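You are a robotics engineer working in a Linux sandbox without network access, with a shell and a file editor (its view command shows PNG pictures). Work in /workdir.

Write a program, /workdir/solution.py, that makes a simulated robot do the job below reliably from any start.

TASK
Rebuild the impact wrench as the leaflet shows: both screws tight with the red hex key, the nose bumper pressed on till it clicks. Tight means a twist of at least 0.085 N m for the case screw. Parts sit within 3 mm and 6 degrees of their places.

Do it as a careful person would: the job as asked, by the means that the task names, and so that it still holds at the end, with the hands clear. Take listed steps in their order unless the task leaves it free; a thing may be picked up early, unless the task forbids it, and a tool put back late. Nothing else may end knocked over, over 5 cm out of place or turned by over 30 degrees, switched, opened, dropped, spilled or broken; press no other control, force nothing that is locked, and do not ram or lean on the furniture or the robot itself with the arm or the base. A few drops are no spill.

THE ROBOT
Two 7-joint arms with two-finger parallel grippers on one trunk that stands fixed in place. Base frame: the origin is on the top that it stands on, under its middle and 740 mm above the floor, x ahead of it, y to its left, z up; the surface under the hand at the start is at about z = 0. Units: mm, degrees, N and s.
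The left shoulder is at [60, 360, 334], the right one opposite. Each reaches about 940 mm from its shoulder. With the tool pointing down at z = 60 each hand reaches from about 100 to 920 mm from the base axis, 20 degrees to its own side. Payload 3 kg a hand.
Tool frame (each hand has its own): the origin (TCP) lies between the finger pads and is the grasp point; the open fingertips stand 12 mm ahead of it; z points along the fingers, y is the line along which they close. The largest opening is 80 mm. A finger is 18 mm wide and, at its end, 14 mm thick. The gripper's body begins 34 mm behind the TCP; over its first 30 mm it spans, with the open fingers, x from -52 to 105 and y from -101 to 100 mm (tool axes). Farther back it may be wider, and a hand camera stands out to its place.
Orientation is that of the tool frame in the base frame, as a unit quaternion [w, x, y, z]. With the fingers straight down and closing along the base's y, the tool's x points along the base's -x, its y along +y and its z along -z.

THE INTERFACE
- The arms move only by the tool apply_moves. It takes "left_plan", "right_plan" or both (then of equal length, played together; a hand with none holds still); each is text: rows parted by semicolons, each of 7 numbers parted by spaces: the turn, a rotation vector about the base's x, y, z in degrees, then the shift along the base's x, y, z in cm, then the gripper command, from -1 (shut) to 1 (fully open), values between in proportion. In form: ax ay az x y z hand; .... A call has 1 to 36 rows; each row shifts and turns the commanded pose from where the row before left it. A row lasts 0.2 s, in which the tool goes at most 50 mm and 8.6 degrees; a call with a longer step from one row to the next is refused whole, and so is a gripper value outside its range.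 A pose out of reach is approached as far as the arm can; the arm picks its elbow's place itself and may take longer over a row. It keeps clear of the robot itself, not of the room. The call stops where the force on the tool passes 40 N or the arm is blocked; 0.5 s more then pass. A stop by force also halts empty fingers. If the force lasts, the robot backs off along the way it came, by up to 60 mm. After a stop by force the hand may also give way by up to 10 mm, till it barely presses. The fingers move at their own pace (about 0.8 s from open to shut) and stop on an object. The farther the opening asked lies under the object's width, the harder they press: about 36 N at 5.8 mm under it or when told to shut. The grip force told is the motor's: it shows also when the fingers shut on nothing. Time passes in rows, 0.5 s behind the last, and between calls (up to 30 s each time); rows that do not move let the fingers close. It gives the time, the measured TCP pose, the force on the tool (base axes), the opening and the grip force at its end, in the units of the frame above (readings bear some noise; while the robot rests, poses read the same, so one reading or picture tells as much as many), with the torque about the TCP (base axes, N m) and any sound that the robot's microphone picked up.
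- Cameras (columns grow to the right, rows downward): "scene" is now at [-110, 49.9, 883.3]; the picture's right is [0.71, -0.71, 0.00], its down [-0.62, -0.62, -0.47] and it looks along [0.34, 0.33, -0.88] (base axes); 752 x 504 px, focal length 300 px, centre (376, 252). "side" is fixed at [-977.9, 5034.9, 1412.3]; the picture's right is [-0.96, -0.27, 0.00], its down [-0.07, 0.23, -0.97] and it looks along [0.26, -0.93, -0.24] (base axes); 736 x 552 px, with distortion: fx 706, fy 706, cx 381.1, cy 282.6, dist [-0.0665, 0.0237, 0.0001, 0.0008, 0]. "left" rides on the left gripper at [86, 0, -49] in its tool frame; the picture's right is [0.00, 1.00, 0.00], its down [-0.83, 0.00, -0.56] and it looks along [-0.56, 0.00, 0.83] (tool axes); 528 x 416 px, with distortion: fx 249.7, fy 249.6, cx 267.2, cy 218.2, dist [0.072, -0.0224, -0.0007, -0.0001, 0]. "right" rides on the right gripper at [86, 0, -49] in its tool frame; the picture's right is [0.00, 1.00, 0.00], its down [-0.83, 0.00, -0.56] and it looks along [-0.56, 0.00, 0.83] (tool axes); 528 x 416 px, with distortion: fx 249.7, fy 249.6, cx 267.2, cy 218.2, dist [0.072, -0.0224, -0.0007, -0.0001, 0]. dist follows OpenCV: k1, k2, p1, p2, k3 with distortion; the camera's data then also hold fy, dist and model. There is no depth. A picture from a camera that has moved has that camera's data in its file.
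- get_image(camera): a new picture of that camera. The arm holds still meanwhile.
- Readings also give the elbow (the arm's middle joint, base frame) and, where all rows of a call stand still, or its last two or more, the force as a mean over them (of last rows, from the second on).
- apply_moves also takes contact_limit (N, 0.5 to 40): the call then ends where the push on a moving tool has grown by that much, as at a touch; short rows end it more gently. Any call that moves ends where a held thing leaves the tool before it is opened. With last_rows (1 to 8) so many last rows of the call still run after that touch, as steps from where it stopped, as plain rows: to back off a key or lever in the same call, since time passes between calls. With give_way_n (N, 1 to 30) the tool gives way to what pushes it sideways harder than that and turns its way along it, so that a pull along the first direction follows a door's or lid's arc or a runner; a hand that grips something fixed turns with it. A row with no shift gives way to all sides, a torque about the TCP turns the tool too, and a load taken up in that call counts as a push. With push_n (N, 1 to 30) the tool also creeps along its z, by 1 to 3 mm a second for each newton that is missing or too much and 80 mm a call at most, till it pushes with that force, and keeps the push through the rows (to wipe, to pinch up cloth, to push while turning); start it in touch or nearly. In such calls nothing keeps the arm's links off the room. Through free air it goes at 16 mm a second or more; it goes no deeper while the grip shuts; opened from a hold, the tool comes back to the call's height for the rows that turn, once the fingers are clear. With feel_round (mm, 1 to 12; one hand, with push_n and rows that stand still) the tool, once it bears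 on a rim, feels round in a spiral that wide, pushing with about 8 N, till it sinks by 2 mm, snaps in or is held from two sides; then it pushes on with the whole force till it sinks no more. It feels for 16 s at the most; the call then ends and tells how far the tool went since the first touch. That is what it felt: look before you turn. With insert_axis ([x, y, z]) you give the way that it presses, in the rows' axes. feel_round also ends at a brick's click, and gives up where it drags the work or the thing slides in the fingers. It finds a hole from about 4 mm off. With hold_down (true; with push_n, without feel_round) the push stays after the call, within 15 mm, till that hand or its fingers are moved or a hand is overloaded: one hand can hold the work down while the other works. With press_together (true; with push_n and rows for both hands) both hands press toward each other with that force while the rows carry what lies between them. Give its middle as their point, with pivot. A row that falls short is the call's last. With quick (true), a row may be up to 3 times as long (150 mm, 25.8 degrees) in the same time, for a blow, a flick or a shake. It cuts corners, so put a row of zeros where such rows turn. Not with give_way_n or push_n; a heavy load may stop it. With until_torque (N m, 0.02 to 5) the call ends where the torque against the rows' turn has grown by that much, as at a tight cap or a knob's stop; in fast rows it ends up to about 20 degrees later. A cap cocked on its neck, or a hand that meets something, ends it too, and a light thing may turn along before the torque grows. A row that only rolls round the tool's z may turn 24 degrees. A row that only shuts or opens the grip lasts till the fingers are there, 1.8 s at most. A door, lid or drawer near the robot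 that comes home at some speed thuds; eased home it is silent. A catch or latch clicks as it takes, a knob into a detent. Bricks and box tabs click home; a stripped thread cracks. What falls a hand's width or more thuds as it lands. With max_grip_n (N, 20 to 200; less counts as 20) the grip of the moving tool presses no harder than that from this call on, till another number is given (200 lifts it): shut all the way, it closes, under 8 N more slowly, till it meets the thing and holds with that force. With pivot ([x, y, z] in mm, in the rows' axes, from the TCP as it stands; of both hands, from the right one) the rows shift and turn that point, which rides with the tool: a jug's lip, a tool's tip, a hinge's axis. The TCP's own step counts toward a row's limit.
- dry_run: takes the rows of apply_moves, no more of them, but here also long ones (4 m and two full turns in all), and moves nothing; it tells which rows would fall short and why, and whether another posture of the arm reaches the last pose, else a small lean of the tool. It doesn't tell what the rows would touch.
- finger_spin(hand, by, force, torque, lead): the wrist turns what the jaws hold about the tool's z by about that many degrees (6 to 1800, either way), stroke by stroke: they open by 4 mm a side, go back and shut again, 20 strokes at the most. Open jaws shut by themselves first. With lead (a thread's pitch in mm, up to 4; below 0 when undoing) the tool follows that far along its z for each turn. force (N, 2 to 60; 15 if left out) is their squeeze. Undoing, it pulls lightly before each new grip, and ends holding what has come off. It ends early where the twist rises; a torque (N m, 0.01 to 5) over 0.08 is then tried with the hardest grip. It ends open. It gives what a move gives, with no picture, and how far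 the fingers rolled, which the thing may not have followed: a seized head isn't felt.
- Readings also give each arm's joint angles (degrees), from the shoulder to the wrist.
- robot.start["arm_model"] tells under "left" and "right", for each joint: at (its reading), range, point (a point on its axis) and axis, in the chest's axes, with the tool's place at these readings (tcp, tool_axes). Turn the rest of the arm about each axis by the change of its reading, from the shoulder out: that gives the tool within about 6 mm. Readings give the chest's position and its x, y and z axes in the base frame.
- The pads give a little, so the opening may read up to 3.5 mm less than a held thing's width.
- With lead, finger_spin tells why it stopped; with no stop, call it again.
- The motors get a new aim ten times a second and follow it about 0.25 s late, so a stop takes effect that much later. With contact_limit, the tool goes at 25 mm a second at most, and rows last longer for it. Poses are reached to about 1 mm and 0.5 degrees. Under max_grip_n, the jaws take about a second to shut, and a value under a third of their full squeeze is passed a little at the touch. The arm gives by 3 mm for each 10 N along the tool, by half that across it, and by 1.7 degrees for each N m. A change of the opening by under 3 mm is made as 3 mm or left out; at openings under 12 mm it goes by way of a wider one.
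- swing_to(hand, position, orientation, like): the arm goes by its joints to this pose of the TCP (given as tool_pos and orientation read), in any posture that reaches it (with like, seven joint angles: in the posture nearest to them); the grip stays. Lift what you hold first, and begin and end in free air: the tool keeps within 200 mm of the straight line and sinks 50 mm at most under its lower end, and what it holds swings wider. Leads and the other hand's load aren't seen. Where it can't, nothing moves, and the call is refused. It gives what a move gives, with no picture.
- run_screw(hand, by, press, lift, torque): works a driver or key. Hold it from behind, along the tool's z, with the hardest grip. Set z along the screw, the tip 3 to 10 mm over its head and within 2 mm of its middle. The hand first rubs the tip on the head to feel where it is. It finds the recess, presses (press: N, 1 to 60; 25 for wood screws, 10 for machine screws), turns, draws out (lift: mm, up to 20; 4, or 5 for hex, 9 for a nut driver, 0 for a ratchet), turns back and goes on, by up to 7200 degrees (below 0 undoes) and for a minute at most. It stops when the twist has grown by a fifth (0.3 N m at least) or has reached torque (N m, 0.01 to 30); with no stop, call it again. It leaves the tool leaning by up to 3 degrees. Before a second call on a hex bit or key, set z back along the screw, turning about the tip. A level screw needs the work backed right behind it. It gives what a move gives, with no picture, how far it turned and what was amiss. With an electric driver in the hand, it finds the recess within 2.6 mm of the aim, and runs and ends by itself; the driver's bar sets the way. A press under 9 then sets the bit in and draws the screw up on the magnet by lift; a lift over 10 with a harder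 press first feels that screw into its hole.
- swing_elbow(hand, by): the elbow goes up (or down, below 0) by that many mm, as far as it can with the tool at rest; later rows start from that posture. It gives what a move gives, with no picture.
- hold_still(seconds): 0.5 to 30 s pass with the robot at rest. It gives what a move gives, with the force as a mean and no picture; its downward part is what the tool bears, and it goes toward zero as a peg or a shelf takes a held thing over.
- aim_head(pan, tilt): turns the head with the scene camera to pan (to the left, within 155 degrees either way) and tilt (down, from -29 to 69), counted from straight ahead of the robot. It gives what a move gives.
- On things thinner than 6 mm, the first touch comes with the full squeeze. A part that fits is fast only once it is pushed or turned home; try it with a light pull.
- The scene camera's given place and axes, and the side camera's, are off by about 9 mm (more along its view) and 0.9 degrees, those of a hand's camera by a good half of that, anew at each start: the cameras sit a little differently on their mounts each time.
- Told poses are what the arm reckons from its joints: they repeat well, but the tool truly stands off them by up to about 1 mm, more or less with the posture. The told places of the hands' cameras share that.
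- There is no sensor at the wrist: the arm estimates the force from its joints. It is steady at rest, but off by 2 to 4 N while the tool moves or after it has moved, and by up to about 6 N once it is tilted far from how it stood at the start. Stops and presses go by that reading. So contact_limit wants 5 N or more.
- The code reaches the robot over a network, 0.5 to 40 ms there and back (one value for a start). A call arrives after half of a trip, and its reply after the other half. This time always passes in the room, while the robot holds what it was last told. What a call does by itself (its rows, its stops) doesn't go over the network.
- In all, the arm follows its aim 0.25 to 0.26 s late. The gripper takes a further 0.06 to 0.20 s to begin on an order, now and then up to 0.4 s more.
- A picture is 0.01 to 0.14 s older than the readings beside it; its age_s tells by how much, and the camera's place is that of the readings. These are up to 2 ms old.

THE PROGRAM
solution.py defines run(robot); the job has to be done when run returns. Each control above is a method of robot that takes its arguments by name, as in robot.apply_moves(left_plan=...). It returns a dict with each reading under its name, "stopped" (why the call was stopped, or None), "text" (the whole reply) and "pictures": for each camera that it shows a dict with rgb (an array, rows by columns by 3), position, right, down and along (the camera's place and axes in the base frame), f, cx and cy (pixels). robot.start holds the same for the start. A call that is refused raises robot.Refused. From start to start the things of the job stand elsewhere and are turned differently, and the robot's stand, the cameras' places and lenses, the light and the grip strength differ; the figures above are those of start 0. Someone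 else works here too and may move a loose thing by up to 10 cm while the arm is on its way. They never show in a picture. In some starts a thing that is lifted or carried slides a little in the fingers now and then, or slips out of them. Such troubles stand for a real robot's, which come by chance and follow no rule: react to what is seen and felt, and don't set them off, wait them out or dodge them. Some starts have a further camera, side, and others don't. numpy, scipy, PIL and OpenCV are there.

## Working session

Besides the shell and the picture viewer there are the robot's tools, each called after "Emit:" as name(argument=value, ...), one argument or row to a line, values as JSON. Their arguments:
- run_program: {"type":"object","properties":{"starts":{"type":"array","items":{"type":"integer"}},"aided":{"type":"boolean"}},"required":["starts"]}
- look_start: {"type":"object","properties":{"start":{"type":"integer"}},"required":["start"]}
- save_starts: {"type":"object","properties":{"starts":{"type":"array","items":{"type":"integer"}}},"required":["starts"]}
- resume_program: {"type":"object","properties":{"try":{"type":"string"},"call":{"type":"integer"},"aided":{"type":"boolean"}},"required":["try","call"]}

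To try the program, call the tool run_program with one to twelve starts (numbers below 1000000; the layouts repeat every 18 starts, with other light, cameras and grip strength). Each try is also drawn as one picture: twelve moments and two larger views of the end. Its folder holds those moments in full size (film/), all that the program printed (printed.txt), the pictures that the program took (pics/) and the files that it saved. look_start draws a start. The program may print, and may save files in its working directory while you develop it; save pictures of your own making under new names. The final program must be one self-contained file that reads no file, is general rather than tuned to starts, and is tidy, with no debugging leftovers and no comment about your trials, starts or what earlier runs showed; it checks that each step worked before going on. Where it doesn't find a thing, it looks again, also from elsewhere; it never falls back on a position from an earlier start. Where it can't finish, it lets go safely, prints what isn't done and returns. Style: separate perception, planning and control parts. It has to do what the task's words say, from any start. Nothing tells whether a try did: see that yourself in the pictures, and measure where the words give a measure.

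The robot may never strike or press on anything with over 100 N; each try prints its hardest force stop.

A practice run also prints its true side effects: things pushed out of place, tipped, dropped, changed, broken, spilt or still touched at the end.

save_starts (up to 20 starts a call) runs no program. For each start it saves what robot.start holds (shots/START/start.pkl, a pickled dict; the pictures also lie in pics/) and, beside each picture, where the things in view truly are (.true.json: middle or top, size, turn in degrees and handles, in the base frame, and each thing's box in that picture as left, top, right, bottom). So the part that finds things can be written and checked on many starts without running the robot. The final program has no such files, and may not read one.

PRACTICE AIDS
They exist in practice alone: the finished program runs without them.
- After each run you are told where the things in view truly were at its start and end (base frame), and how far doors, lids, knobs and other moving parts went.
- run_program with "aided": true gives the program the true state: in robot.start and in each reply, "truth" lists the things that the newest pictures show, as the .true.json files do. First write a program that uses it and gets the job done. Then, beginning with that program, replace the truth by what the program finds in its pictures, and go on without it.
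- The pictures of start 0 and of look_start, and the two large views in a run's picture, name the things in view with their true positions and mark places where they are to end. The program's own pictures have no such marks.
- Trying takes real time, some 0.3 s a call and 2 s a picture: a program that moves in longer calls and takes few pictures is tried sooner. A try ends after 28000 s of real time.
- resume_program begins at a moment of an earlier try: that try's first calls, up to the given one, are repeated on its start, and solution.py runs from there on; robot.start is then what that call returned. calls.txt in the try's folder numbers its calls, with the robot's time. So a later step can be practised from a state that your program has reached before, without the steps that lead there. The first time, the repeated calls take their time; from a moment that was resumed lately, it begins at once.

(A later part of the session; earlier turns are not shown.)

```bash
cd /workdir && ls && wc -l src/*.py && cat dev/mk.sh && ls runs 2>/dev/null | tail -5
```

```text
dev
m.png
m0.png
m1.png
m2.png
pics
runs
shots
solution.py
src
start0
  100 src/a_head.py
  187 src/b_parts.py
  157 src/b_shapes.py
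  169 src/c_eyes.py
  288 src/c_vision.py
  609 src/d_plan.py
  135 src/e_ctrl.py
  413 src/f_work.py
 2058 total
#!/bin/bash
# mk.sh [extra...] : traced build
cd /workdir; cat src/a_head.py src/b_shapes.py src/b_parts.py src/c_vision.py src/c_eyes.py src/d_plan.py src/e_ctrl.py src/f_work.py dev/trace.py $(for e in "$@"; do echo dev/$e.py; done) > solution.py; python3 -c "import ast;ast.parse(open('solution.py').read())"
031_start56
031_start57
031_start58
031_start60
032_start57
```

```bash
cd /workdir && cat src/a_head.py src/b_shapes.py src/b_parts.py
```

```text
"""Rebuild the impact wrench on its jig, following the steps of the leaflet.

Lengths are mm, angles degrees and poses 4 x 4 matrices in the base frame.
The file has five parts: geometry, shapes, perception, planning and control.
"""
from copy import copy
from dataclasses import dataclass, field, replace
from functools import cached_property, partial

import cv2
import numpy as np
from scipy import ndimage
from scipy.spatial.transform import Rotation


class Trouble(Exception):
    """A step did not work out."""


    """A part is not where it was: it has slipped out of the fingers, or someone has moved it."""

    def __init__(self, kind, place):
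        super().__init__(f"the {kind.name} does not stay where it is meant to be")
        self.kind, self.place = kind, place


# =============================================================================
# Geometry
# =============================================================================

def pose(xyz=(0, 0, 0), turn=(0, 0, 0)):
    """The pose at xyz, turned by a rotation vector."""
    matrix = np.eye(4)
    matrix[:3, :3] = cv2.Rodrigues(np.radians(np.array(turn, float)))[0]
    matrix[:3, 3] = xyz
    return matrix


def standing(xyz, yaw=0.0):
    """The pose of an upright thing."""
    return pose(xyz, (0, 0, yaw))


def pointing_down(xyz, yaw=0.0):
    """The pose of a tool that points down, its camera looking toward the bearing yaw."""
    return standing(xyz, yaw) @ pose(turn=(0, 180, 0))


def shifted(matrix, by):
    return pose(by) @ matrix


def raised(matrix, by):
    return shifted(matrix, (0, 0, by))


def inverse(matrix):
    return np.linalg.inv(matrix)


def moved(matrix, points):
    return np.asarray(points, float) @ matrix[:3, :3].T + matrix[:3, 3]


def turn_between(start, end):
    """The rotation vector, about the base axes, that takes one pose to another."""
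    return Rotation.from_matrix(end[:3, :3] @ start[:3, :3].T).as_rotvec(degrees=True)


def way_between(start, end):
    """The turn and the shift that take one pose to another."""
    return np.r_[turn_between(start, end), end[:3, 3] - start[:3, 3]]


def yaw_of(matrix):
    """The turn about the vertical, for upright things and for tools that point down."""
    return float(np.degrees(np.arctan2(-matrix[0, 1], matrix[1, 1])))


def tilt_of(matrix):
    return float(np.degrees(np.arccos(np.clip(matrix[2, 2], -1, 1))))


def wrapped(angle, period=360.0):
    return (angle + period / 2) % period - period / 2


def length(vector):
    return np.linalg.norm(vector, axis=-1)


def apart(a, b):
    """The level distance between two poses."""
    return float(length(a[:2, 3] - b[:2, 3]))


def heading(angle):
    return np.array([np.cos(np.radians(angle)), np.sin(np.radians(angle)), 0.0])


# =============================================================================
# Shapes
# =============================================================================

SKIN = 0.3


@dataclass
class Tube:
    """An upright cylinder, solid or bored."""
    radius: float
    low: float
    high: float
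    bore: float = 0.0
    at: tuple = (0.0, 0.0)

    def blocks(self, points, rays):
        """Whether each ray, from its point to the eye, runs through this solid."""
        with np.errstate(divide="ignore", invalid="ignore"):
            ends = (np.array([[self.low + SKIN], [self.high - SKIN]]) - points[:, 2]) / rays[:, 2]
        first, last = np.clip(ends.min(0), 0, 1), np.clip(ends.max(0), 0, 1)
        start, run = points[:, :2] - self.at, rays[:, :2]
        closest = np.clip(-(start * run).sum(1) / np.maximum((run * run).sum(1), 1e-9), first, last)
        near, far_a, far_b = (length(start + run * t[:, None]) for t in (closest, first, last))
        return (last > first) & (near < self.radius - SKIN) & (np.maximum(far_a, far_b) > self.bore + SKIN * (self.bore > 0))

    def corners(self):
        ring = circle(self.radius, 0, self.at, count=20)[0]
        return np.r_[ring + (0, 0, self.low), ring + (0, 0, self.high)]

    def column(self, where):
        x, y, top = moved(where, (*self.at, self.high))
        return x, y, 0, 0, 0, self.radius, top


@dataclass
class Prism:
    """An upright convex prism; its outline runs counterclockwise."""
    outline: np.ndarray
    low: float
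    high: float

    def blocks(self, points, rays):
        sides = np.roll(self.outline, -1, 0) - self.outline
        normals = np.c_[sides[:, 1], -sides[:, 0], np.zeros(len(sides))] / length(sides)[:, None]
        limits = np.r_[(normals[:, :2] * self.outline).sum(1), self.high, -self.low] - SKIN
        normals = np.r_[normals, [[0, 0, 1], [0, 0, -1]]]
        rate = rays @ normals.T
        rate[np.abs(rate) < 1e-9] = 1e-9
        cross = (limits - points @ normals.T) / rate
        return np.where(rate < 0, cross, 0).max(1) < np.where(rate > 0, cross, 1).min(1)

    def corners(self):
        return np.concatenate([np.c_[self.outline, np.full(len(self.outline), z)] for z in (self.low, self.high)])

    def column(self, where):
        low, high = self.outline.min(0), self.outline.max(0)
        x, y, top = moved(where, (*(low + high) / 2, self.high))
        return x, y, yaw_of(where), *(high - low) / 2, 0, top


def rectangle(half_x, half_y, at=(0, 0)):
    return np.array([(1, -1), (1, 1), (-1, 1), (-1, -1)]) * (half_x, half_y) + np.array(at, float)


def circle(radius, z, at=(0, 0), arc=(0, 360), count=None):
    """Points and tangents along a level circle."""
    count = count or int(np.clip(np.radians(arc[1] - arc[0]) * radius / 1.2, 6, 90))
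    angles = np.radians(arc[0] + (np.arange(count) + 0.5) / count * (arc[1] - arc[0]))
    c, s, o = np.cos(angles), np.sin(angles), np.zeros(count)
    return np.c_[at[0] + radius * c, at[1] + radius * s, o + z], np.c_[-s, c, o]


def line(start, end, count=None):
    """Points and tangents along a straight edge, short of its ends."""
    start, run = np.array(start, float), np.subtract(end, start)
    count = count or int(np.clip(length(run) / 1.3, 2, 40))
    shares = (np.arange(count) + 0.8) / (count + 0.6)
    return start + shares[:, None] * run, np.tile(run / length(run), (count, 1))


def border(outline, z):
    return [line((*a, z), (*b, z)) for a, b in zip(outline, np.roll(outline, -1, 0))]


def uprights(outline, low, high):
    return [line((*corner, low), (*corner, high)) for corner in outline]


@dataclass(frozen=True)
class Paint:
    """A range of colours: redness, yellowness and lightness, as logarithms against the wood of the bench."""
    low: tuple
    high: tuple

    def likeness(self, colours):
        beyond = np.maximum(np.maximum(self.low - colours, colours - self.high), 0) / (0.04, 0.05, 0.18)
        return np.exp(-(beyond ** 2).sum(-1))


@dataclass
class Patch:
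    """Points of a shape that show in a paint, and points round them that do not."""
    paint: Paint
    inside: np.ndarray
    outside: np.ndarray


def rings(*circles, count=8):
    """Points on level circles (radius, z)."""
    return np.concatenate([circle(radius, z, count=count)[0] for radius, z in circles])


def lattice(xs, ys, zs):
    return np.stack(np.meshgrid(xs, ys, zs, indexing="ij"), -1).reshape(-1, 3).astype(float)


class Shape:
    """Solids that hide things, edges and flanks of tubes that show in a picture, and patches of colour.

    The colours are tried at each of the yaws, and then the edges at each of the turns from the best yaw.
    """

    def __init__(self, solids, edges=(), flanks=(), patches=(), yaws=(0,), turns=(0,)):
        self.solids, self.curves, self.flanks = list(solids), list(edges), list(flanks)
        self.patches, self.yaws, self.turns = patches, yaws, turns
        self.corners = np.concatenate([solid.corners() for solid in self.solids])
        self.reach = length(self.corners[:, :2]).max()

    def columns(self, where):
        """Upright columns that cover the shape at this pose."""
        if tilt_of(where) < 10:
            return [solid.column(where) for solid in self.solids]
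        corners = moved(where, self.corners)
        middle = corners[:, :2].mean(0)
        return [(*middle, 0, 0, 0, length(corners[:, :2] - middle).max(), corners[:, 2].max())]

    def hides(self, points, eye):
        hidden = np.zeros(len(points), bool)
        for solid in self.solids:
            hidden |= solid.blocks(points, eye - points)
        return hidden

    def edges(self, eye):
        """The points and tangents of the edges that can be seen from the eye."""
        curves = list(self.curves)
        for tube in self.flanks:
            toward = eye[:2] - tube.at
            spread = np.degrees(np.arccos(min(1.0, tube.radius / max(length(toward), 1e-6))))
            for side in (spread, -spread):
                foot = tube.at + tube.radius * heading(np.degrees(np.arctan2(toward[1], toward[0])) + side)[:2]
                curves.append(line((*foot, tube.low), (*foot, tube.high)))
        points, tangents = (np.concatenate(column) for column in zip(*curves))
        seen = ~self.hides(points, eye)
        return points[seen], tangents[seen]


STEEL = Paint((-0.22, -0.34, -0.1), (-0.12, -0.19, 0.9))
SLATE = Paint((-0.23, -0.38, -0.9), (-0.12, -0.22, 0.0))
BLACK = Paint((-0.25, -0.35, -3.0), (0.05, 0.03, -0.65))
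PAPER = Paint((-0.2, -0.3, -0.2), (-0.08, -0.12, 0.8))
BRASS = Paint((-0.1, 0.25, -0.6), (0.12, 1.5, 0.8))
BLUE = Paint((-1.5, -1.5, -1.5), (-0.24, -0.48, 0.3))
TEAL = Paint((-0.42, -0.42, -1.0), (-0.26, -0.24, 0.2))
ORANGE = Paint((0.15, 0.05, -0.7), (0.5, 0.45, 0.6))
PURPLE = Paint((0.1, -1.0, -1.0), (0.5, -0.5, 0.2))
RED = Paint((0.3, -0.35, -2.5), (3.0, -0.02, 0.3))

PIN_RADIUS, PIN_BEARINGS, HOLE_RADIUS, PLATE_HEIGHT = 13.5, (0, 120, 240), 41.0, 70.0
PLATE_HOLES = (0, HOLE_RADIUS, -1), (0, -HOLE_RADIUS, -1)
KEY_HOLE, SCREW_HOLES = (0, 0, 4), ((0, 75, 4), (0, 125, 4))


def turned(tubes, rims, paint, inside, outside, flanks=()):
    """A round shape of tubes. Its edges and its patch of colour are level circles (radius, z)."""
    return Shape(tubes, [circle(radius, z) for radius, z in rims], flanks, [Patch(paint, rings(*inside), rings(*outside))])


def hammer_shape():
    body = Tube(25.8, 0, 20, 7.4)
    solids, edges = [body], [circle(25.6, 19.6), circle(7.4, 19.4), circle(25.8, 0.3)]
    for side in (0, 180):
        lug = np.array([14 * heading(side - 23.5)] + [25.3 * heading(side + a) for a in np.linspace(-23.5, 23.5, 5)]
                       + [14 * heading(side + 23.5)])[:, :2]
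        solids.append(Prism(lug, 20, 27))
        edges += border(lug, 26.9)
    return Shape(solids, edges, [body], [Patch(STEEL, rings((12, 20), (21, 20)), rings((35, 12)))],
                 turns=range(-90, 90, 10))


def anvil_shape():
    wings, square = rectangle(5.5, 23.6), rectangle(6.3, 6.3)
    collar, shaft = Tube(11, 0, 7.3), Tube(9.25, 7.3, 35.3)
    edges = border(wings, 7.3) + border(wings, 0.2) + border(square, 48.2) + uprights(square, 35.3, 48)
    patch = Patch(BLACK, np.r_[lattice([0], [0], [5, 25, 42]), lattice([0], [-20, -13, 13, 20], [4])],
                  np.r_[lattice([-17, 17], [-17, 0, 17], [3]), lattice([0], [-31, 31], [3])])
    return Shape([Prism(wings, 0, 7.3), Prism(square, 35.3, 49), collar, shaft],
                 edges + [circle(11, 0.2), circle(9.25, 35.3)], [shaft], [patch], range(0, 180, 12), (-10, -5, 0, 5, 10))


def case_shape():
    solids, flanks = [Tube(31, 0, 77), Tube(16, 77, 91, 10.2)], [Tube(31, 2, 70)]
    edges = [circle(radius, z) for radius, z in ((30.9, 76.9), (31.1, 73.1), (31, 1.2), (16, 79.5), (16.1, 90.6), (9.95, 91.1))]
    for side in (1, -1):
        at = (HOLE_RADIUS * side, 0)
        solids += [Tube(7.4, 0, 59.6, at=at), Prism(rectangle(6, 7.4, (35 * side, 0)), 0, 59.6)]
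        edges += [circle(7.35, 59.9, at, (-90 * side, 180 - 90 * side)), circle(3.05, 59.4, at, count=24)]
        edges += [line((31 * side, y, 59.9), (*at[:1], y, 59.9)) for y in (7.35, -7.35)]
        flanks.append(Tube(7.35, 2, 56, at=at))
    patch = Patch(STEEL, rings((25, 78), (13, 90)), rings((50, 75)))
    return Shape(solids, edges, flanks, [patch], turns=range(-90, 90, 6))


def screw_shape():
    edges = [circle(4.65, 71.8), circle(4.7, 65.9), circle(2.75, 71.9), circle(2.6, 0.2)]
    patch = Patch(BLACK, np.r_[lattice([0], [0], [69, 62, 55]), rings((2.5, 70), count=4)], rings((10, 70)))
    return Shape([Tube(4.9, 66, 71.8), Tube(2.9, 0, 66)], edges, [Tube(4.8, 66.5, 71.3), Tube(2.9, 1, 65)], [patch])


def key_shape():
    edges = [line((-33, y, 114.2), (33, y, 114.2), 20) for y in (7.05, -7.05)] + [circle(2.6, 0.2, count=40)]
    edges += [line((x, -4, z), (x, 4, z), 20) for x in (37.4, -37.4) for z in (115.3, 100.2)]
    patch = Patch(RED, lattice([0, -16, 16, -32, 32], [-2, 2], [112]),
                  np.r_[lattice([-25, 0, 25], [-17, 17], [112]), lattice([-47, 47], [0], [112])])
    return Shape([Prism(rectangle(37.6, 7.3), 100.2, 114.4), Tube(2.7, 0, 101)], edges, [Tube(2.85, 1, 80)], [patch],
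                 range(0, 180, 10), (-6, -3, 0, 3, 6))


def plate_shape():
    """The motor's plate with its three pins and two screw holes; its top is at z = 0."""
    middle, ear = 33.8, 8.8
    spread = np.degrees(np.arccos((middle - ear) / HOLE_RADIUS))
    pins = [Tube(2.4, 0, 12, at=PIN_RADIUS * heading(angle)[:2]) for angle in PIN_BEARINGS]
    solids, edges = [Tube(5.2, 0, 10), Tube(middle, -8, 0)] + pins, []
    for side in (90, 270):
        hole = HOLE_RADIUS * heading(side)
        solids.append(Tube(ear, -8, 0, 3.7, hole[:2]))
        edges += [circle(middle, -0.2, arc=(side + spread, side + 180 - spread)), circle(3.75, 0, hole[:2]),
                  circle(ear, -0.2, hole[:2], (side - spread, side + spread))]
        edges += [line(middle * heading(angle) - (0, 0, 0.2), hole + ear * heading(angle) - (0, 0, 0.2))
                  for angle in (side - spread, side + spread)]
    return Shape(solids, edges, turns=(-1, 0, 1))


def jig_shape():
    """The wrench's motor, grip and battery, clamped on their board, in the frame of the plate."""
    board = rectangle(110, 60, (60, 0))
    solids = [Prism(board, -70, -58), Tube(32, -58, -8), Prism(rectangle(56, 18, (78, 0)), -58, -21),
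              Prism(rectangle(13, 8, (55, 0)), -58, -13), Prism(rectangle(13, 30, (145.5, 0)), -58, -8),
              Prism(rectangle(3, 23, (103, 0)), -58, -16), Prism(rectangle(3, 45, (103, 0)), -58, -52)]
    patches = [Patch(STEEL, rings((22, 0), (29, 0)), np.r_[rings((56, 0)), lattice([-41], [-15, 0, 15], [0])]),
               Patch(PURPLE, lattice([140, 151], [-22, 0, 22], [-8]), lattice([145], [-44, 44], [-8]))]
    return Shape(solids + PLATE.solids, PLATE.curves + border(board, -58), [], patches, range(0, 360, 8), range(-8, 9, 2))


def rack_shape():
    """The block that holds the key and the screws, in the frame of the key's hole."""
    block = rectangle(18, 85, (0, 60))
    patches = [Patch(TEAL, lattice([11, -11], [10, -18, 40, 100, 138], [46]),
                     np.r_[lattice([-32, 32], [-10, 60, 130], [46]), lattice([-8, 8], [-37, 157], [46])]),
               Patch(RED, rings((2, 116), count=4), lattice([0], [120], [116]))]
    edges = border(block, 46) + [circle(4, 46, hole[:2]) for hole in (KEY_HOLE, *SCREW_HOLES)]
    return Shape([Prism(block, 0, 46), Prism(rectangle(12, 107, (0, 60)), 0, 6)], edges, [], patches,
                 range(0, 360, 6), range(-4, 5, 2))


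def leaflet_shape():
    """The leaflet leans back from its foot; its frame is at the middle of that edge."""
    lean = np.array([[1, 0, 0], [0, 1, 0], [0.51, 0, 1]])
    across = [0, -200, -150, -100, -50, 50, 100, 150, 200]
    patches = [Patch(PAPER, lattice([0], across, [8, 20]) @ lean, lattice([-10, -22], across, [0])),
               Patch(PAPER, lattice([0], [-202, 202], [8, 30, 60]) @ lean, lattice([0], [-222, 222], [8, 30, 60]) @ lean)]
    steps = [Prism(rectangle(96.5 - 8.5 * step, 210, (96.5 + 8.5 * step, 0)), 0, 33.2 * (step + 1)) for step in range(8)]
    return Shape(steps, patches=patches, yaws=range(-30, 31, 2))


def pads_shape(gap):
    """The edges of the black finger pads that the hand's camera sees, in the tool frame."""
    runs = [((8.1, 2.5, 9.9), (8.1, 9, 9.9), 9), ((8.1, 9.7, 9), (8.1, 9.7, -5), 12),
            ((6, 8.1, -6), (-7, 8.1, -6), 12), ((-8.1, 1.5, -6), (-8.1, 7.5, -6), 8)]
    edges = [line(*(np.add(end, (0, gap / 2, 0)) * (1, side, 1) for end in ends), count)
             for *ends, count in runs for side in (1, -1)]
    return Shape([Tube(1, -100, -99)], edges)


def fingers_shape(gap):
    """What the fingers hide from the hand's camera, in the tool frame."""
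    pieces = [(9, 0, 12, -10, 11), (10, 2, 18, -18, 8), (10, 6, 28, -28, -8), (10, 12, 40, -45, -20)]
    return Shape([Prism(rectangle(half_x, (outer - inner) / 2, (0, side * (gap + inner + outer) / 2)), low, high)
                  for half_x, inner, outer, low, high in pieces for side in (1, -1)])


PLATE = plate_shape()
JIG, RACK, LEAFLET = jig_shape(), rack_shape(), leaflet_shape()
STAND = Shape([Tube(14, 0, 15), Prism(rectangle(12, 34), 0, 5)])


@dataclass(eq=False)
class Kind:
    """A kind of loose part. Its frame is at the middle of its foot."""
    name: str
    shape: Shape
    width: float            # across the place where it is gripped
    floor: float            # how far above its foot the fingertips stay
    period: float = 0       # the turn after which it looks the same; 0 if it is round
    level: float = 0        # the height of its foot where it waits
    sunk: float = 0         # how deep it stands in its holder there
    turns: tuple = ()       # the only bearings from which it can be gripped, if there are such
    swing: float = 0        # how far it may swing between the pads
    slide: float = 0        # how far off the middle of the pads it is best held
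    creep: float = 1        # how readily it shifts between the pads in use

    def __post_init__(self):
        self.height = self.shape.corners[:, 2].max()
        self.reach = self.shape.reach
        self.opening, self.release = self.width + 16, self.width + 8
        self.close_look = max(40, self.height + 12 - self.floor, self.sunk + 5)
        self.hovers = (max(120 - self.floor - self.level, self.close_look + 25), self.close_look + 25,
                       max(self.close_look, self.sunk + 20))


GEAR = Kind("planet gear", turned([Tube(7.8, 0, 9.7, 2.9)], [(2.5, 9.8), (7.55, 10.1)], BRASS, [(5, 9.5)], [(15, 5)]),
            16.3, 1.5)
SPINDLE = Kind("ring gear spindle",
               turned([Tube(26.9, 0, 16.2), Tube(6.9, 16, 60.5), Tube(3.8, 60, 67.8)], [(26.9, 16.2), (26.8, 1), (2.75, 68)],
                      SLATE, [(13, 16), (22, 16)], [(36, 8)], [Tube(6.8, 16, 60)]), 13.9, 36, swing=10)
SEAT = Kind("spring seat",
            turned([Tube(17.9, 0, 2.7), Tube(10.4, 2.7, 12, 7.4)], [(17.85, 2.6), (10.3, 12.3), (7.2, 11.8)],
                   STEEL, [(14.5, 3), (9, 12)], [(25, 2)]), 21.4, 6.5)
SPRING = Kind("hammer spring",
              turned([Tube(16.1, 0, 20.4, 13)], [(15.95, 20.4), (12.85, 20.3), (16, 3.15)],
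                     BLUE, [(14.5, 19), (14.5, 10)], [(25, 10)], [Tube(16, 2, 19)]), 33, 8)
HAMMER = Kind("striking hammer", hammer_shape(), 52, 3, 180)
ANVIL = Kind("square drive anvil", anvil_shape(), 18.4, 14, 180, swing=10)
WASHER = Kind("thrust washer", turned([Tube(17.8, 0, 3, 10.2)], [(17.7, 3.3), (10.2, 3.5)], ORANGE, [(14, 3)], [(24, 3), (4, 3)]),
              36, -3.5, level=12, sunk=4, swing=66)
CASE = Kind("hammer case", case_shape(), 32, 80.5, 180, swing=10)
SCREW = Kind("case screw", screw_shape(), 10, 63, level=4, sunk=42, swing=14, slide=3)
KEY = Kind("red hex key", key_shape(), 15, 98, 180, level=4, sunk=42, turns=(0, 180), swing=10, creep=3)
BUMPER = Kind("nose bumper",
              turned([Tube(21.3, 0, 11.6, 16.4)], [(21.35, 11.6), (16.1, 12), (21.2, 1.8)],
                     BLACK, [(19, 11), (19, 3)], [(29, 6), (5, 3)], [Tube(21, 0, 11)]), 43, 1.5)
COUNTS = {GEAR: 3, SPINDLE: 1, SEAT: 1, SPRING: 1, HAMMER: 1, ANVIL: 1, WASHER: 1, CASE: 1, SCREW: 2, KEY: 1, BUMPER: 1}
```

```bash
cd /workdir && cat src/c_vision.py src/c_eyes.py
```

```text
# =============================================================================
# Perception
# =============================================================================

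MOUNT = pose((86, 0, -49.3), (0, -34.23, 0)) @ pose(turn=(0, 0, 90))
BENCH = np.array([(0, -560), (760, 680)])


def nudged(where, values):
    """A pose shifted by the first three values, and turned about its origin by the other three."""
    matrix = pose(where[:3, 3] + values[:3], values[3:6])
    matrix[:3, :3] = matrix[:3, :3] @ where[:3, :3]
    return matrix


class Camera:
    """What has been learnt of a hand's camera: how it sits off its mount, and how it shows the bench's wood."""

    def __init__(self):
        self.offset = np.zeros(6)
        self.wood = None


class View:
    """One picture of a hand's camera, with its lens and the pose of the hand."""

    def __init__(self, picture, source, gap):
        self.source, self.gap = source, gap
        axes = np.array([picture["right"], picture["down"], picture["along"]], float).T
        self.told = pose(picture["position"], Rotation.from_matrix(axes).as_rotvec(degrees=True))
        self.tool = self.told @ inverse(MOUNT)
        self.screens = [(fingers_shape(gap), self.tool)]
        self.focal = np.array([picture["f"], picture.get("fy", picture["f"])], float)
        self.centre = np.array([picture["cx"], picture["cy"]], float)
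        self.dist = np.array(picture.get("dist", np.zeros(5)), float)
        self.rgb = np.asarray(picture["rgb"], np.float32)
        self.size = np.array(self.rgb.shape[1::-1])
        slopes = [ndimage.gaussian_filter(self.rgb, (0.8, 0.8, 0), order=order) for order in ((0, 1, 0), (1, 0, 0))]
        self.slopes = np.concatenate(slopes, 2)
        self.painted = {}

    @property
    def camera(self):
        return self.camera_at(self.source.offset)

    def camera_at(self, offset):
        return self.told @ pose(offset[:3], offset[3:6])

    @cached_property
    def colours(self):
        """Each pixel's redness, yellowness and lightness against the wood of the bench."""
        logs = np.log(cv2.GaussianBlur(self.rgb, (0, 0), 0.7) + 4)
        colours = np.dstack([logs[..., 0] - logs[..., 1], logs[..., 1] - logs[..., 2], logs[..., 1]])
        if self.source.wood is None:
            pixels = self.project(lattice(range(150, 500, 10), range(-450, 550, 10), [0]))
            self.source.wood = np.median(sample(colours, pixels[self.inside(pixels)]), 0)
        colours = colours - self.source.wood
        wooden = length(colours[..., :2]) < 0.05
        return colours - (0, 0, np.median(colours[wooden, 2]) if wooden.mean() > 0.03 else 0)

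    @cached_property
    def clear(self):
        """One for the pixels that show something other than the fingers."""
        mask = np.ones(self.rgb.shape[:2], np.uint8)
        for shape, where in self.screens:
            for solid in shape.solids:
                hull = cv2.convexHull(self.project(moved(where, solid.corners())).astype(np.int32))
                cv2.fillConvexPoly(mask, hull, 0)
        return cv2.erode(mask, np.ones((7, 7)), borderValue=0)

    def cells(self, points):
        """The rows and columns at which points show, or the nearest on the picture's border."""
        return tuple(np.moveaxis(np.clip(self.project(points) + 0.5, 0, self.size - 1).astype(int), -1, 0)[::-1])

    def shows(self, points):
        return self.clear[self.cells(points)] > 0

    def likeness(self, paint, points):
        """How like a paint the picture is where points show, and whether they do show."""
        if paint not in self.painted:
            self.painted[paint] = (paint.likeness(self.colours) * self.clear).astype(np.float32)
        cells = self.cells(points)
        return self.painted[paint][cells], self.clear[cells]

    def pixels(self, points):
        """Where points, given in the camera's frame, show in the picture."""
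        depth = np.maximum(points[..., 2], 1.0)
        x, y = points[..., 0] / depth, points[..., 1] / depth
        k1, k2, p1, p2, k3 = self.dist
        r2 = np.minimum(x * x + y * y, 2.5)
        swell = 1 + r2 * (k1 + r2 * (k2 + r2 * k3))
        bent = [x * swell + 2 * p1 * x * y + p2 * (r2 + 2 * x * x), y * swell + p1 * (r2 + 2 * y * y) + 2 * p2 * x * y]
        return np.stack(bent, -1) * self.focal + self.centre

    def project(self, points):
        return self.pixels(moved(inverse(self.camera), points))

    def inside(self, pixels, margin=4):
        return np.all((pixels >= margin) & (pixels < self.size - margin), -1)

    def trusted(self, old, new):
        """A pose as this view has measured it, but at its old distance if the view is too flat to tell that."""
        ray = new[:3, 3] - self.camera[:3, 3]
        level = ray * (1, 1, 0) / length(ray[:2])
        doubt = np.clip((np.degrees(np.arctan2(length(ray[:2]), -ray[2])) - 52) / 12, 0, 1)
        return shifted(new, doubt * ((old - new)[:3, 3] @ level) * level)

    def contrast(self, pixels, normals):
        """How fast the colour changes across edges at these pixels."""
        slopes = sample(self.slopes, pixels)
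        return length(slopes[..., :3] * normals[..., :1] + slopes[..., 3:] * normals[..., 1:])


def steady(views):
    """The last of a camera's views, with only the edges that stay put: those of the fingers and of what they hold."""
    view = copy(views[-1])
    view.slopes = np.median([each.slopes for each in views], 0)
    return view


def sample(image, pixels):
    """The picture's values at pixels that need not be whole."""
    x = np.clip(pixels[..., 0], 0, image.shape[1] - 1.001)
    y = np.clip(pixels[..., 1], 0, image.shape[0] - 1.001)
    i, j = y.astype(int), x.astype(int)
    u, v = (x - j).astype(np.float32), (y - i).astype(np.float32)
    if image.ndim == 3:
        u, v = u[..., None], v[..., None]
    return (image[i, j] * (1 - u) + image[i, j + 1] * u) * (1 - v) + (image[i + 1, j] * (1 - u) + image[i + 1, j + 1] * u) * v


@dataclass
class Sighting:
    """A shape in a view. place(values) is its pose in the camera's frame; screens may hide it."""
    view: View
    shape: Shape
    place: object
    screens: list = field(default_factory=list)

    def edges(self, values):
        """The visible edge points in the shape's frame, with their pixels and normals."""
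        place = self.place(values)
        points, tangents = self.shape.edges(inverse(place)[:3, 3])
        ahead = moved(place, points)
        pixels = self.view.pixels(ahead)
        run = self.view.pixels(moved(place, points + 0.1 * tangents)) - pixels
        keep = self.view.inside(pixels) & (ahead[:, 2] > 20)
        keep &= length(run) > 0.03 * self.view.focal[0] / np.maximum(ahead[:, 2], 20)
        for screen, where in self.screens:
            into = inverse(where) @ self.view.camera
            keep &= ~screen.hides(moved(into, ahead), into[:3, 3])
        normals = run[keep, ::-1] * (1, -1) / length(run[keep])[:, None]
        return points[keep], pixels[keep], normals


def nearest_edges(view, pixels, normals, reach):
    """For each pixel, how far along its normal the picture has an edge, and a weight for that edge."""
    steps = np.arange(-reach - 1, reach + 1.01, 0.5)
    across = pixels[:, None] + steps[:, None] * normals[:, None]
    aside = normals[:, None, ::-1] * (0.7, -0.7)
    strength = (view.contrast(across + aside, normals[:, None]) + view.contrast(across - aside, normals[:, None])) / 2
    left, middle, right = strength[:, :-2], strength[:, 1:-1], strength[:, 2:]
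    merit = np.where((middle >= left) & (middle > right), middle, 0) * np.exp(-(steps[1:-1] / reach) ** 2)
    rows, best = np.arange(len(pixels)), merit.argmax(1)
    a, b, c = left[rows, best], middle[rows, best], right[rows, best]
    offsets = steps[1:-1][best] + 0.25 * (a - c) / np.minimum(a - 2 * b + c, -1e-6)
    found = merit[rows, best] > 0
    return np.where(found, offsets, 0), found * b * b / (b * b + 25)


@dataclass
class Fit:
    values: np.ndarray
    match: float
    count: int

    @property
    def support(self):
        """How many more of the edge points lie on edges than would by chance."""
        return (self.match - 0.2) * self.count


def fit_edges(sightings, start, sigmas, prior=None, reaches=(3, 2, 1.5, 1.5)):
    """Adjust the values till the shapes' edges lie on the pictures' edges, within sigmas of the prior."""
    values = np.array(start, float)
    prior = values.copy() if prior is None else np.array(prior, float)
    stiffness = np.diag(1 / np.square(np.array(sigmas, float)))
    for reach in reaches:
        rows, offsets, weights = [], [], []
        for sighting in sightings:
            points, pixels, normals = sighting.edges(values)
            beside = [sighting.view.pixels(moved(sighting.place(values + 0.01 * unit), points))
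                      for unit in np.eye(len(values))]
            rows.append((((np.array(beside) - pixels) * normals).sum(-1) / 0.01).T)
            offset, weight = nearest_edges(sighting.view, pixels, normals, reach)
            offsets.append(offset)
            weights.append(weight)
        rows, offsets, weights = np.concatenate(rows), np.concatenate(offsets), np.concatenate(weights)
        step = np.zeros(len(values))
        for _ in range(4):
            trust = weights / (1 + ((offsets - rows @ step) / (0.35 * reach)) ** 2) / 2.0
            normal = rows.T @ (rows * trust[:, None]) + stiffness
            step = np.linalg.solve(normal, rows.T @ (trust * offsets) + stiffness @ (prior - values))
        values += step
    agree = weights * np.exp(-((offsets - rows @ step) / 1.0) ** 2)
    return Fit(values, float(agree.mean()) if len(agree) else 0.0, len(agree))


def best_overlay(sighting, starts, shifts, liking=1.0):
    """Of all the starting values, each with all the shifts, the one that puts the edges on the most contrast."""
    view, best, most = sighting.view, np.array(starts[0], float), 0
    for values in np.array(starts, float):
        points, _, normals = (column[::2] for column in sighting.edges(values))
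        place = sighting.place(values)
        axes = np.array([sighting.place(values + unit)[:3, 3] - place[:3, 3] for unit in np.eye(6)[:3]])
        pixels = view.pixels(moved(place, points) + (shifts @ axes)[:, None])
        merits = liking * (np.minimum(view.contrast(pixels, normals), 12) * view.inside(pixels, 0)).sum(1) / (len(points) + 10)
        if merits.max() > most:
            best, most = np.r_[values[:3] + shifts[merits.argmax()], values[3:]], merits.max()
    return best


def paint_share(views, paint, points):
    """How like a paint the pictures are, on the whole, at each set of points. Also how much of each set shows."""
    total = shown = 0
    for view in views:
        likeness, shows = view.likeness(paint, points)
        total, shown = total + likeness, shown + shows
    seen = shown > 0
    return (total / np.maximum(shown, 1)).sum(-1) / np.maximum(seen.sum(-1), 1), seen.mean(-1)


def colour_match(views, shape, spots, yaw):
    """How well the pictures' colours agree with a shape that stands at each of the spots, from 0 to 1."""
    match = 0
    for patch in shape.patches:
        (inside, seen), (outside, _) = (paint_share(views, patch.paint, spots[:, None] + moved(standing((0, 0, 0), yaw), points))
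                                        for points in (patch.inside, patch.outside))
        match += (inside - outside) * np.minimum(1, 1.5 * seen) / len(shape.patches)
    return match


def likely_poses(views, shape, level, count, area=BENCH):
    """The upright poses on a level at which the pictures' colours are most like a shape's."""
    step = np.clip(shape.reach / 8, 3, 7)
    spots = lattice(*(np.arange(low, high, step) for low, high in area.T), [level])
    first = shape.patches[0]
    spots = spots[paint_share(views, first.paint, spots[:, None] + first.inside[:1])[0] > 0.25]
    if not len(spots):
        return []
    matches = np.array([colour_match(views, shape, spots, yaw) for yaw in shape.yaws])
    yaws, matches = np.array(shape.yaws)[matches.argmax(0)], matches.max(0)
    poses = []
    while len(poses) < count and matches.max() > 0.2:
        best = matches.argmax()
        poses.append(standing(spots[best], yaws[best]))
        matches[length(spots - spots[best]) < max(15, 0.8 * shape.reach)] = 0
    return poses


def square(half, step):
    """Level shifts that cover a square."""
    ticks = np.arange(-half, half + 0.01, step)
    return lattice(ticks, ticks, [0])


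def measure(view, shape, guess, screens, span, turns=(0,), rise=0.01, tilt=0.01, by_colour=False):
    """The pose near a guess at which a shape fits a picture best, and how well its edges match there.

    It is looked for within span sideways, at each of the turns; rise and tilt tell how far else it may be off.
    """
    sighting = Sighting(view, shape, lambda values: inverse(view.camera) @ nudged(guess, values), view.screens + screens)
    shifts = square(span, max(0.8, span / 10))
    liking = 0.3 + np.maximum(0, colour_match([view], shape, guess[:3, 3] + shifts, yaw_of(guess))) if by_colour else 1
    start = best_overlay(sighting, [(0, 0, 0, 0, 0, turn) for turn in turns], shifts, liking)
    spin = 5 if len(shape.turns) > 1 else 0.01
    fit = fit_edges([sighting], start, (span, span, rise, tilt, tilt, spin), np.r_[np.zeros(5), start[5]])
    return nudged(guess, fit.values), fit.match * min(1, fit.count / 25)


def judge(views, shape, guess, screens, span, turns):
    """The pose near a guess at which a shape stands, and how sure that is by edges and colours, from 0 to 1."""
    top = moved(guess, shape.patches[0].inside)
    showing = sorted(views, key=lambda view: length(view.camera[:3, 3] - top[0]) + 500 * (1 - view.shows(top).mean()))
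    fits = [measure(view, shape, guess, screens, span, turns, by_colour=True) for view in showing[:2] if shape.curves]
    where, match = max(fits, key=lambda fit: fit[1], default=(guess, 0.6))
    return where, match * colour_match(views, shape, where[None, :3, 3], yaw_of(where))[0]


class Eyes:
    """Takes pictures with the hands' cameras, and keeps what is known of the bench up to date."""

    SURE = 0.33

    def __init__(self, link, bench):
        self.link, self.bench = link, bench
        self.cameras = {"left": Camera(), "right": Camera()}

    def look(self, hand):
        picture = self.link.call("get_image", camera=hand.side)["pictures"][hand.side]
        return View(picture, self.cameras[hand.side], hand.gap)

    @staticmethod
    def pads(view):
        return Sighting(view, pads_shape(view.gap), lambda values: inverse(view.camera_at(values)) @ view.tool)

    def place_camera(self, views):
        """Find where a camera sits from where it shows the finger pads, which are the same in all its views."""
        starts = [(0, 0, depth, 0, 0, roll) for depth in range(-32, 33) for roll in (-1, 0, 1)]
        start = best_overlay(self.pads(steady(views)), starts, square(16, 0.8))
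        fit = fit_edges([self.pads(view) for view in views], start, (5, 5, 8, 0.3, 0.3, 0.5), np.zeros(6), (4, 3, 2, 1.5, 1.5))
        if fit.match < 0.6:
            raise Trouble("a hand's camera does not show its fingers")
        views[0].source.offset = fit.values

    def true_camera(self, views):
        """Find how a camera is turned from pictures of the plate, taken all round one upright axis."""
        camera, plate = views[0].source, self.bench.plate
        seen = [measure(view, PLATE, plate, [], 7, (-2, 0, 2))[0] for view in views]

        def sighting(view):
            return Sighting(view, PLATE, lambda values: inverse(view.camera_at(values)) @ nudged(plate, values[6:]), view.screens)

        sightings = [sighting(view) for view in views] + [self.pads(views[0])]
        sigmas, prior = (5, 5, 8, 0.6, 0.6, 0.6, 5, 5, 0.4, 0.01, 0.01, 2), np.zeros(12)
        start = np.r_[camera.offset, np.mean([where[:3, 3] for where in seen], 0) - plate[:3, 3], 0, 0, 0]
        fit = fit_edges(sightings, start, sigmas, prior, (6, 5, 4, 3, 2, 1.5, 1.5))
        if fit.match < 0.5:
            return False
        camera.offset = fit.values[:6]
        self.bench.fixtures[JIG] = nudged(plate, fit.values[6:] * (1, 1, 0, 0, 0, 1))
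        return True

    def find_fixtures(self, views):
        """Find the jig, the rack and the leaflet. Whether all three are known now."""
        for shape, level in ((JIG, PLATE_HEIGHT), (RACK, 0), (LEAFLET, 0)):
            found = [judge(views, shape, guess, [], 12, shape.turns) for guess in likely_poses(views, shape, level, 2)]
            where, merit = max(found, key=lambda entry: entry[1], default=(None, 0))
            if merit > self.SURE:
                self.bench.fixtures[shape] = where
        return all(shape in self.bench.fixtures for shape in (JIG, RACK, LEAFLET))

    def guesses(self, views, kind, area):
        """The poses at which parts of a kind may stand."""
        poses = likely_poses(views, kind.shape, kind.level, COUNTS[kind] + 3, area)
        if kind is WASHER and STAND in self.bench.fixtures:
            poses = [where for where in poses if apart(where, self.bench.fixtures[STAND]) < 6]
            poses += likely_poses(views, kind.shape, 0, 2, area)
        if kind in (SCREW, KEY):
            holes = moved(self.bench.fixtures[RACK], SCREW_HOLES if kind is SCREW else [KEY_HOLE])
            return [standing(hole, yaw_of(min(poses, key=lambda where: length(where[:3, 3] - hole))))
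                    for hole in holes if poses]
        fixtures = Room([column for shape, where in self.bench.fixtures.items() if shape is not STAND
                         for column in shape.columns(where)])
        return [where for where in poses if fixtures.distance(where[:3, 3] + (0, 0, 1)) > 3]

    def is_gone(self, views, thing):
        """Whether the pictures show the place of a thing from above, and show it empty."""
        top = moved(thing.pose, thing.kind.shape.patches[0].inside)
        screens = self.bench.screens(thing.pose, thing)
        showing = [view for view in views
                   if apart(view.camera, thing.pose) < view.camera[2, 3] - top[0, 2] and view.shows(top).all() and not any(
                       shape.hides(moved(inverse(where), top), moved(inverse(where), view.camera[:3, 3])).any()
                       for shape, where in screens)]
        return bool(showing) and paint_share(showing, thing.kind.shape.patches[0].paint, top)[0] < 0.2

    def take_stock(self, views, area=BENCH):
        """Forget the loose parts that are not where they were, and add those that stand in new places."""
        bench, found = self.bench, []
        bench.things = [thing for thing in bench.things if thing.fitted or not self.is_gone(views, thing)]
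        for kind, count in COUNTS.items():
            if sum(thing.fitted and thing.kind is kind for thing in bench.things) < count:
                for guess in self.guesses(views, kind, area):
                    if all(apart(guess, thing.pose) > 8 for thing in bench.things):
                        found.append((*judge(views, kind.shape, guess, bench.screens(guess), 5, kind.shape.turns), kind))
        for where, merit, kind in sorted(found, key=lambda entry: -entry[1]):
            free = all(apart(where, thing.pose) > (kind.width + thing.kind.width) / 2 - 2 for thing in bench.things)
            if free and merit > (self.SURE if kind in bench.missing() else 0.5):
                bench.things.append(Thing(kind, where))

    def find(self, hand, thing, others=False):
        """Look where a loose thing is, and at the others round it if asked. Whether it is still there."""
        view, shape = self.look(hand), thing.kind.shape
        turns = (-5, 0, 5) if thing.kind.period else (0,)
        where, match = measure(view, shape, thing.pose, self.bench.screens(thing.pose, thing), 5, turns, by_colour=True)
        colour = colour_match([view], shape, where[None, :3, 3], yaw_of(where))[0]
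        if match * colour > 0.25 or (match > 0.5 and colour > 0.1):
            thing.pose = view.trusted(thing.pose, where)
        else:
            self.bench.things.remove(thing)
        if others or thing not in self.bench.things:
            self.take_stock([view], thing.pose[:2, 3] + [[-150], [150]])
        return thing in self.bench.things

    @staticmethod
    def held(view, load, screens=()):
        return Sighting(view, load.kind.shape, lambda values: inverse(view.camera) @ view.tool @ load.place(values),
                        [*view.screens, *screens])

    def correct_grip(self, view, hand):
        """Find how the held thing lies between the fingers: about as it was taken, unless it has slid or swung."""
        load, kind = hand.load, hand.load.kind
        sighting = self.held(view, load, self.bench.screens(view.tool))
        sigmas = np.array((0.5 * kind.creep, 0.4, 1.5, 0.4, kind.creep if kind.swing else 0.3, 1.0 if kind.period else 0.01))
        fit = fit_edges([sighting], load.slide, sigmas, np.zeros(6))
        swings = [(0, 0, 0, 0, swing, 0) for swing in np.arange(-kind.swing, kind.swing + 1, 2)]
        aside = np.arange(-4, 4.1) if kind.swing else (-1, -0.5, 0, 0.5, 1)
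        start = best_overlay(sighting, swings, lattice(aside, [0], np.arange(-4 if kind.swing else -1, 9, 0.5)))
        slid = fit_edges([sighting], start, sigmas, start * (bool(kind.swing), 0, 1, 0, 1, 0))
        if slid.match > max(0.4, fit.match + 0.08) and slid.support > 1.25 * fit.support:
            hand.load = Load(load.thing, load.place(slid.values))
            return slid
        if fit.match > 0.3:
            load.slide = fit.values
        return fit

    def refind_grip(self, views, hand):
        """Find anew how a long thing lies in the fingers, from pictures in which it has different backgrounds."""
        sighting = self.held(steady(views), hand.load)
        shifts, sigmas = lattice(np.arange(-5, 6), [0], np.arange(-4, 10, 0.5)), (1.5, 0.4, 1.5, 1, 2, 1)
        starts = [best_overlay(sighting, [(0, 0, 0, roll, swing, 0) for roll in (-4, -2, 0, 2, 4)], shifts)
                  for swing in range(-20, 21, 2)]
        fit = max((fit_edges([sighting], start, sigmas) for start in [hand.load.slide, *starts]),
                  key=lambda fit: fit.support - length(fit.values[:3]))
        if fit.match > 0.4:
            hand.load = Load(hand.load.thing, hand.load.place(fit.values))
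        return fit

    def drift(self, view, landmark, screens):
        """The small move from where a landmark was thought to be to where this view shows it.

        The plate is fixed and was measured about as well before, so it counts half.
        """
        shape, where = landmark
        others = [(thing.kind.shape, thing.pose) for thing in self.bench.things if thing.fitted and thing.kind.shape is not shape]
        seen, match = measure(view, shape, where, screens + others, 4, (-1, 0, 1), 0.7)
        share = 0 if match < 0.3 else 0.5 if shape is PLATE else 1
        return nudged(where, share * np.roll(way_between(where, seen), 3) * (1, 1, 0, 0, 0, 1)) @ inverse(where)

    def aim(self, hand, goal, landmark):
        """The pose of the tool that puts the held thing at its goal."""
        view = self.look(hand)
        self.correct_grip(view, hand)
        if landmark:
            goal = self.drift(view, landmark, [(hand.load.kind.shape, view.tool @ inverse(hand.load.grip))]) @ goal
        return goal @ hand.load.grip

    def seated(self, hand, kind, where):
        """The pose of a part if it is seen near a pose on the motor, upright and fully down, else None."""
        turns = (-8, -4, 0, 4, 8) if kind.period else (0,)
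        view, patch = self.look(hand), kind.shape.patches[0]
        seen, match = measure(view, kind.shape, where, self.bench.screens(where), 2.4, turns, 1, 1.5)
        colour = paint_share([view], patch.paint, moved(seen, patch.inside))[0]
        if match * (1 + colour) > 0.76 and abs(seen[2, 3] - where[2, 3]) < 2.5 and tilt_of(seen) < 5:
            return standing((*seen[:2, 3], where[2, 3]), yaw_of(seen))
        return None
```

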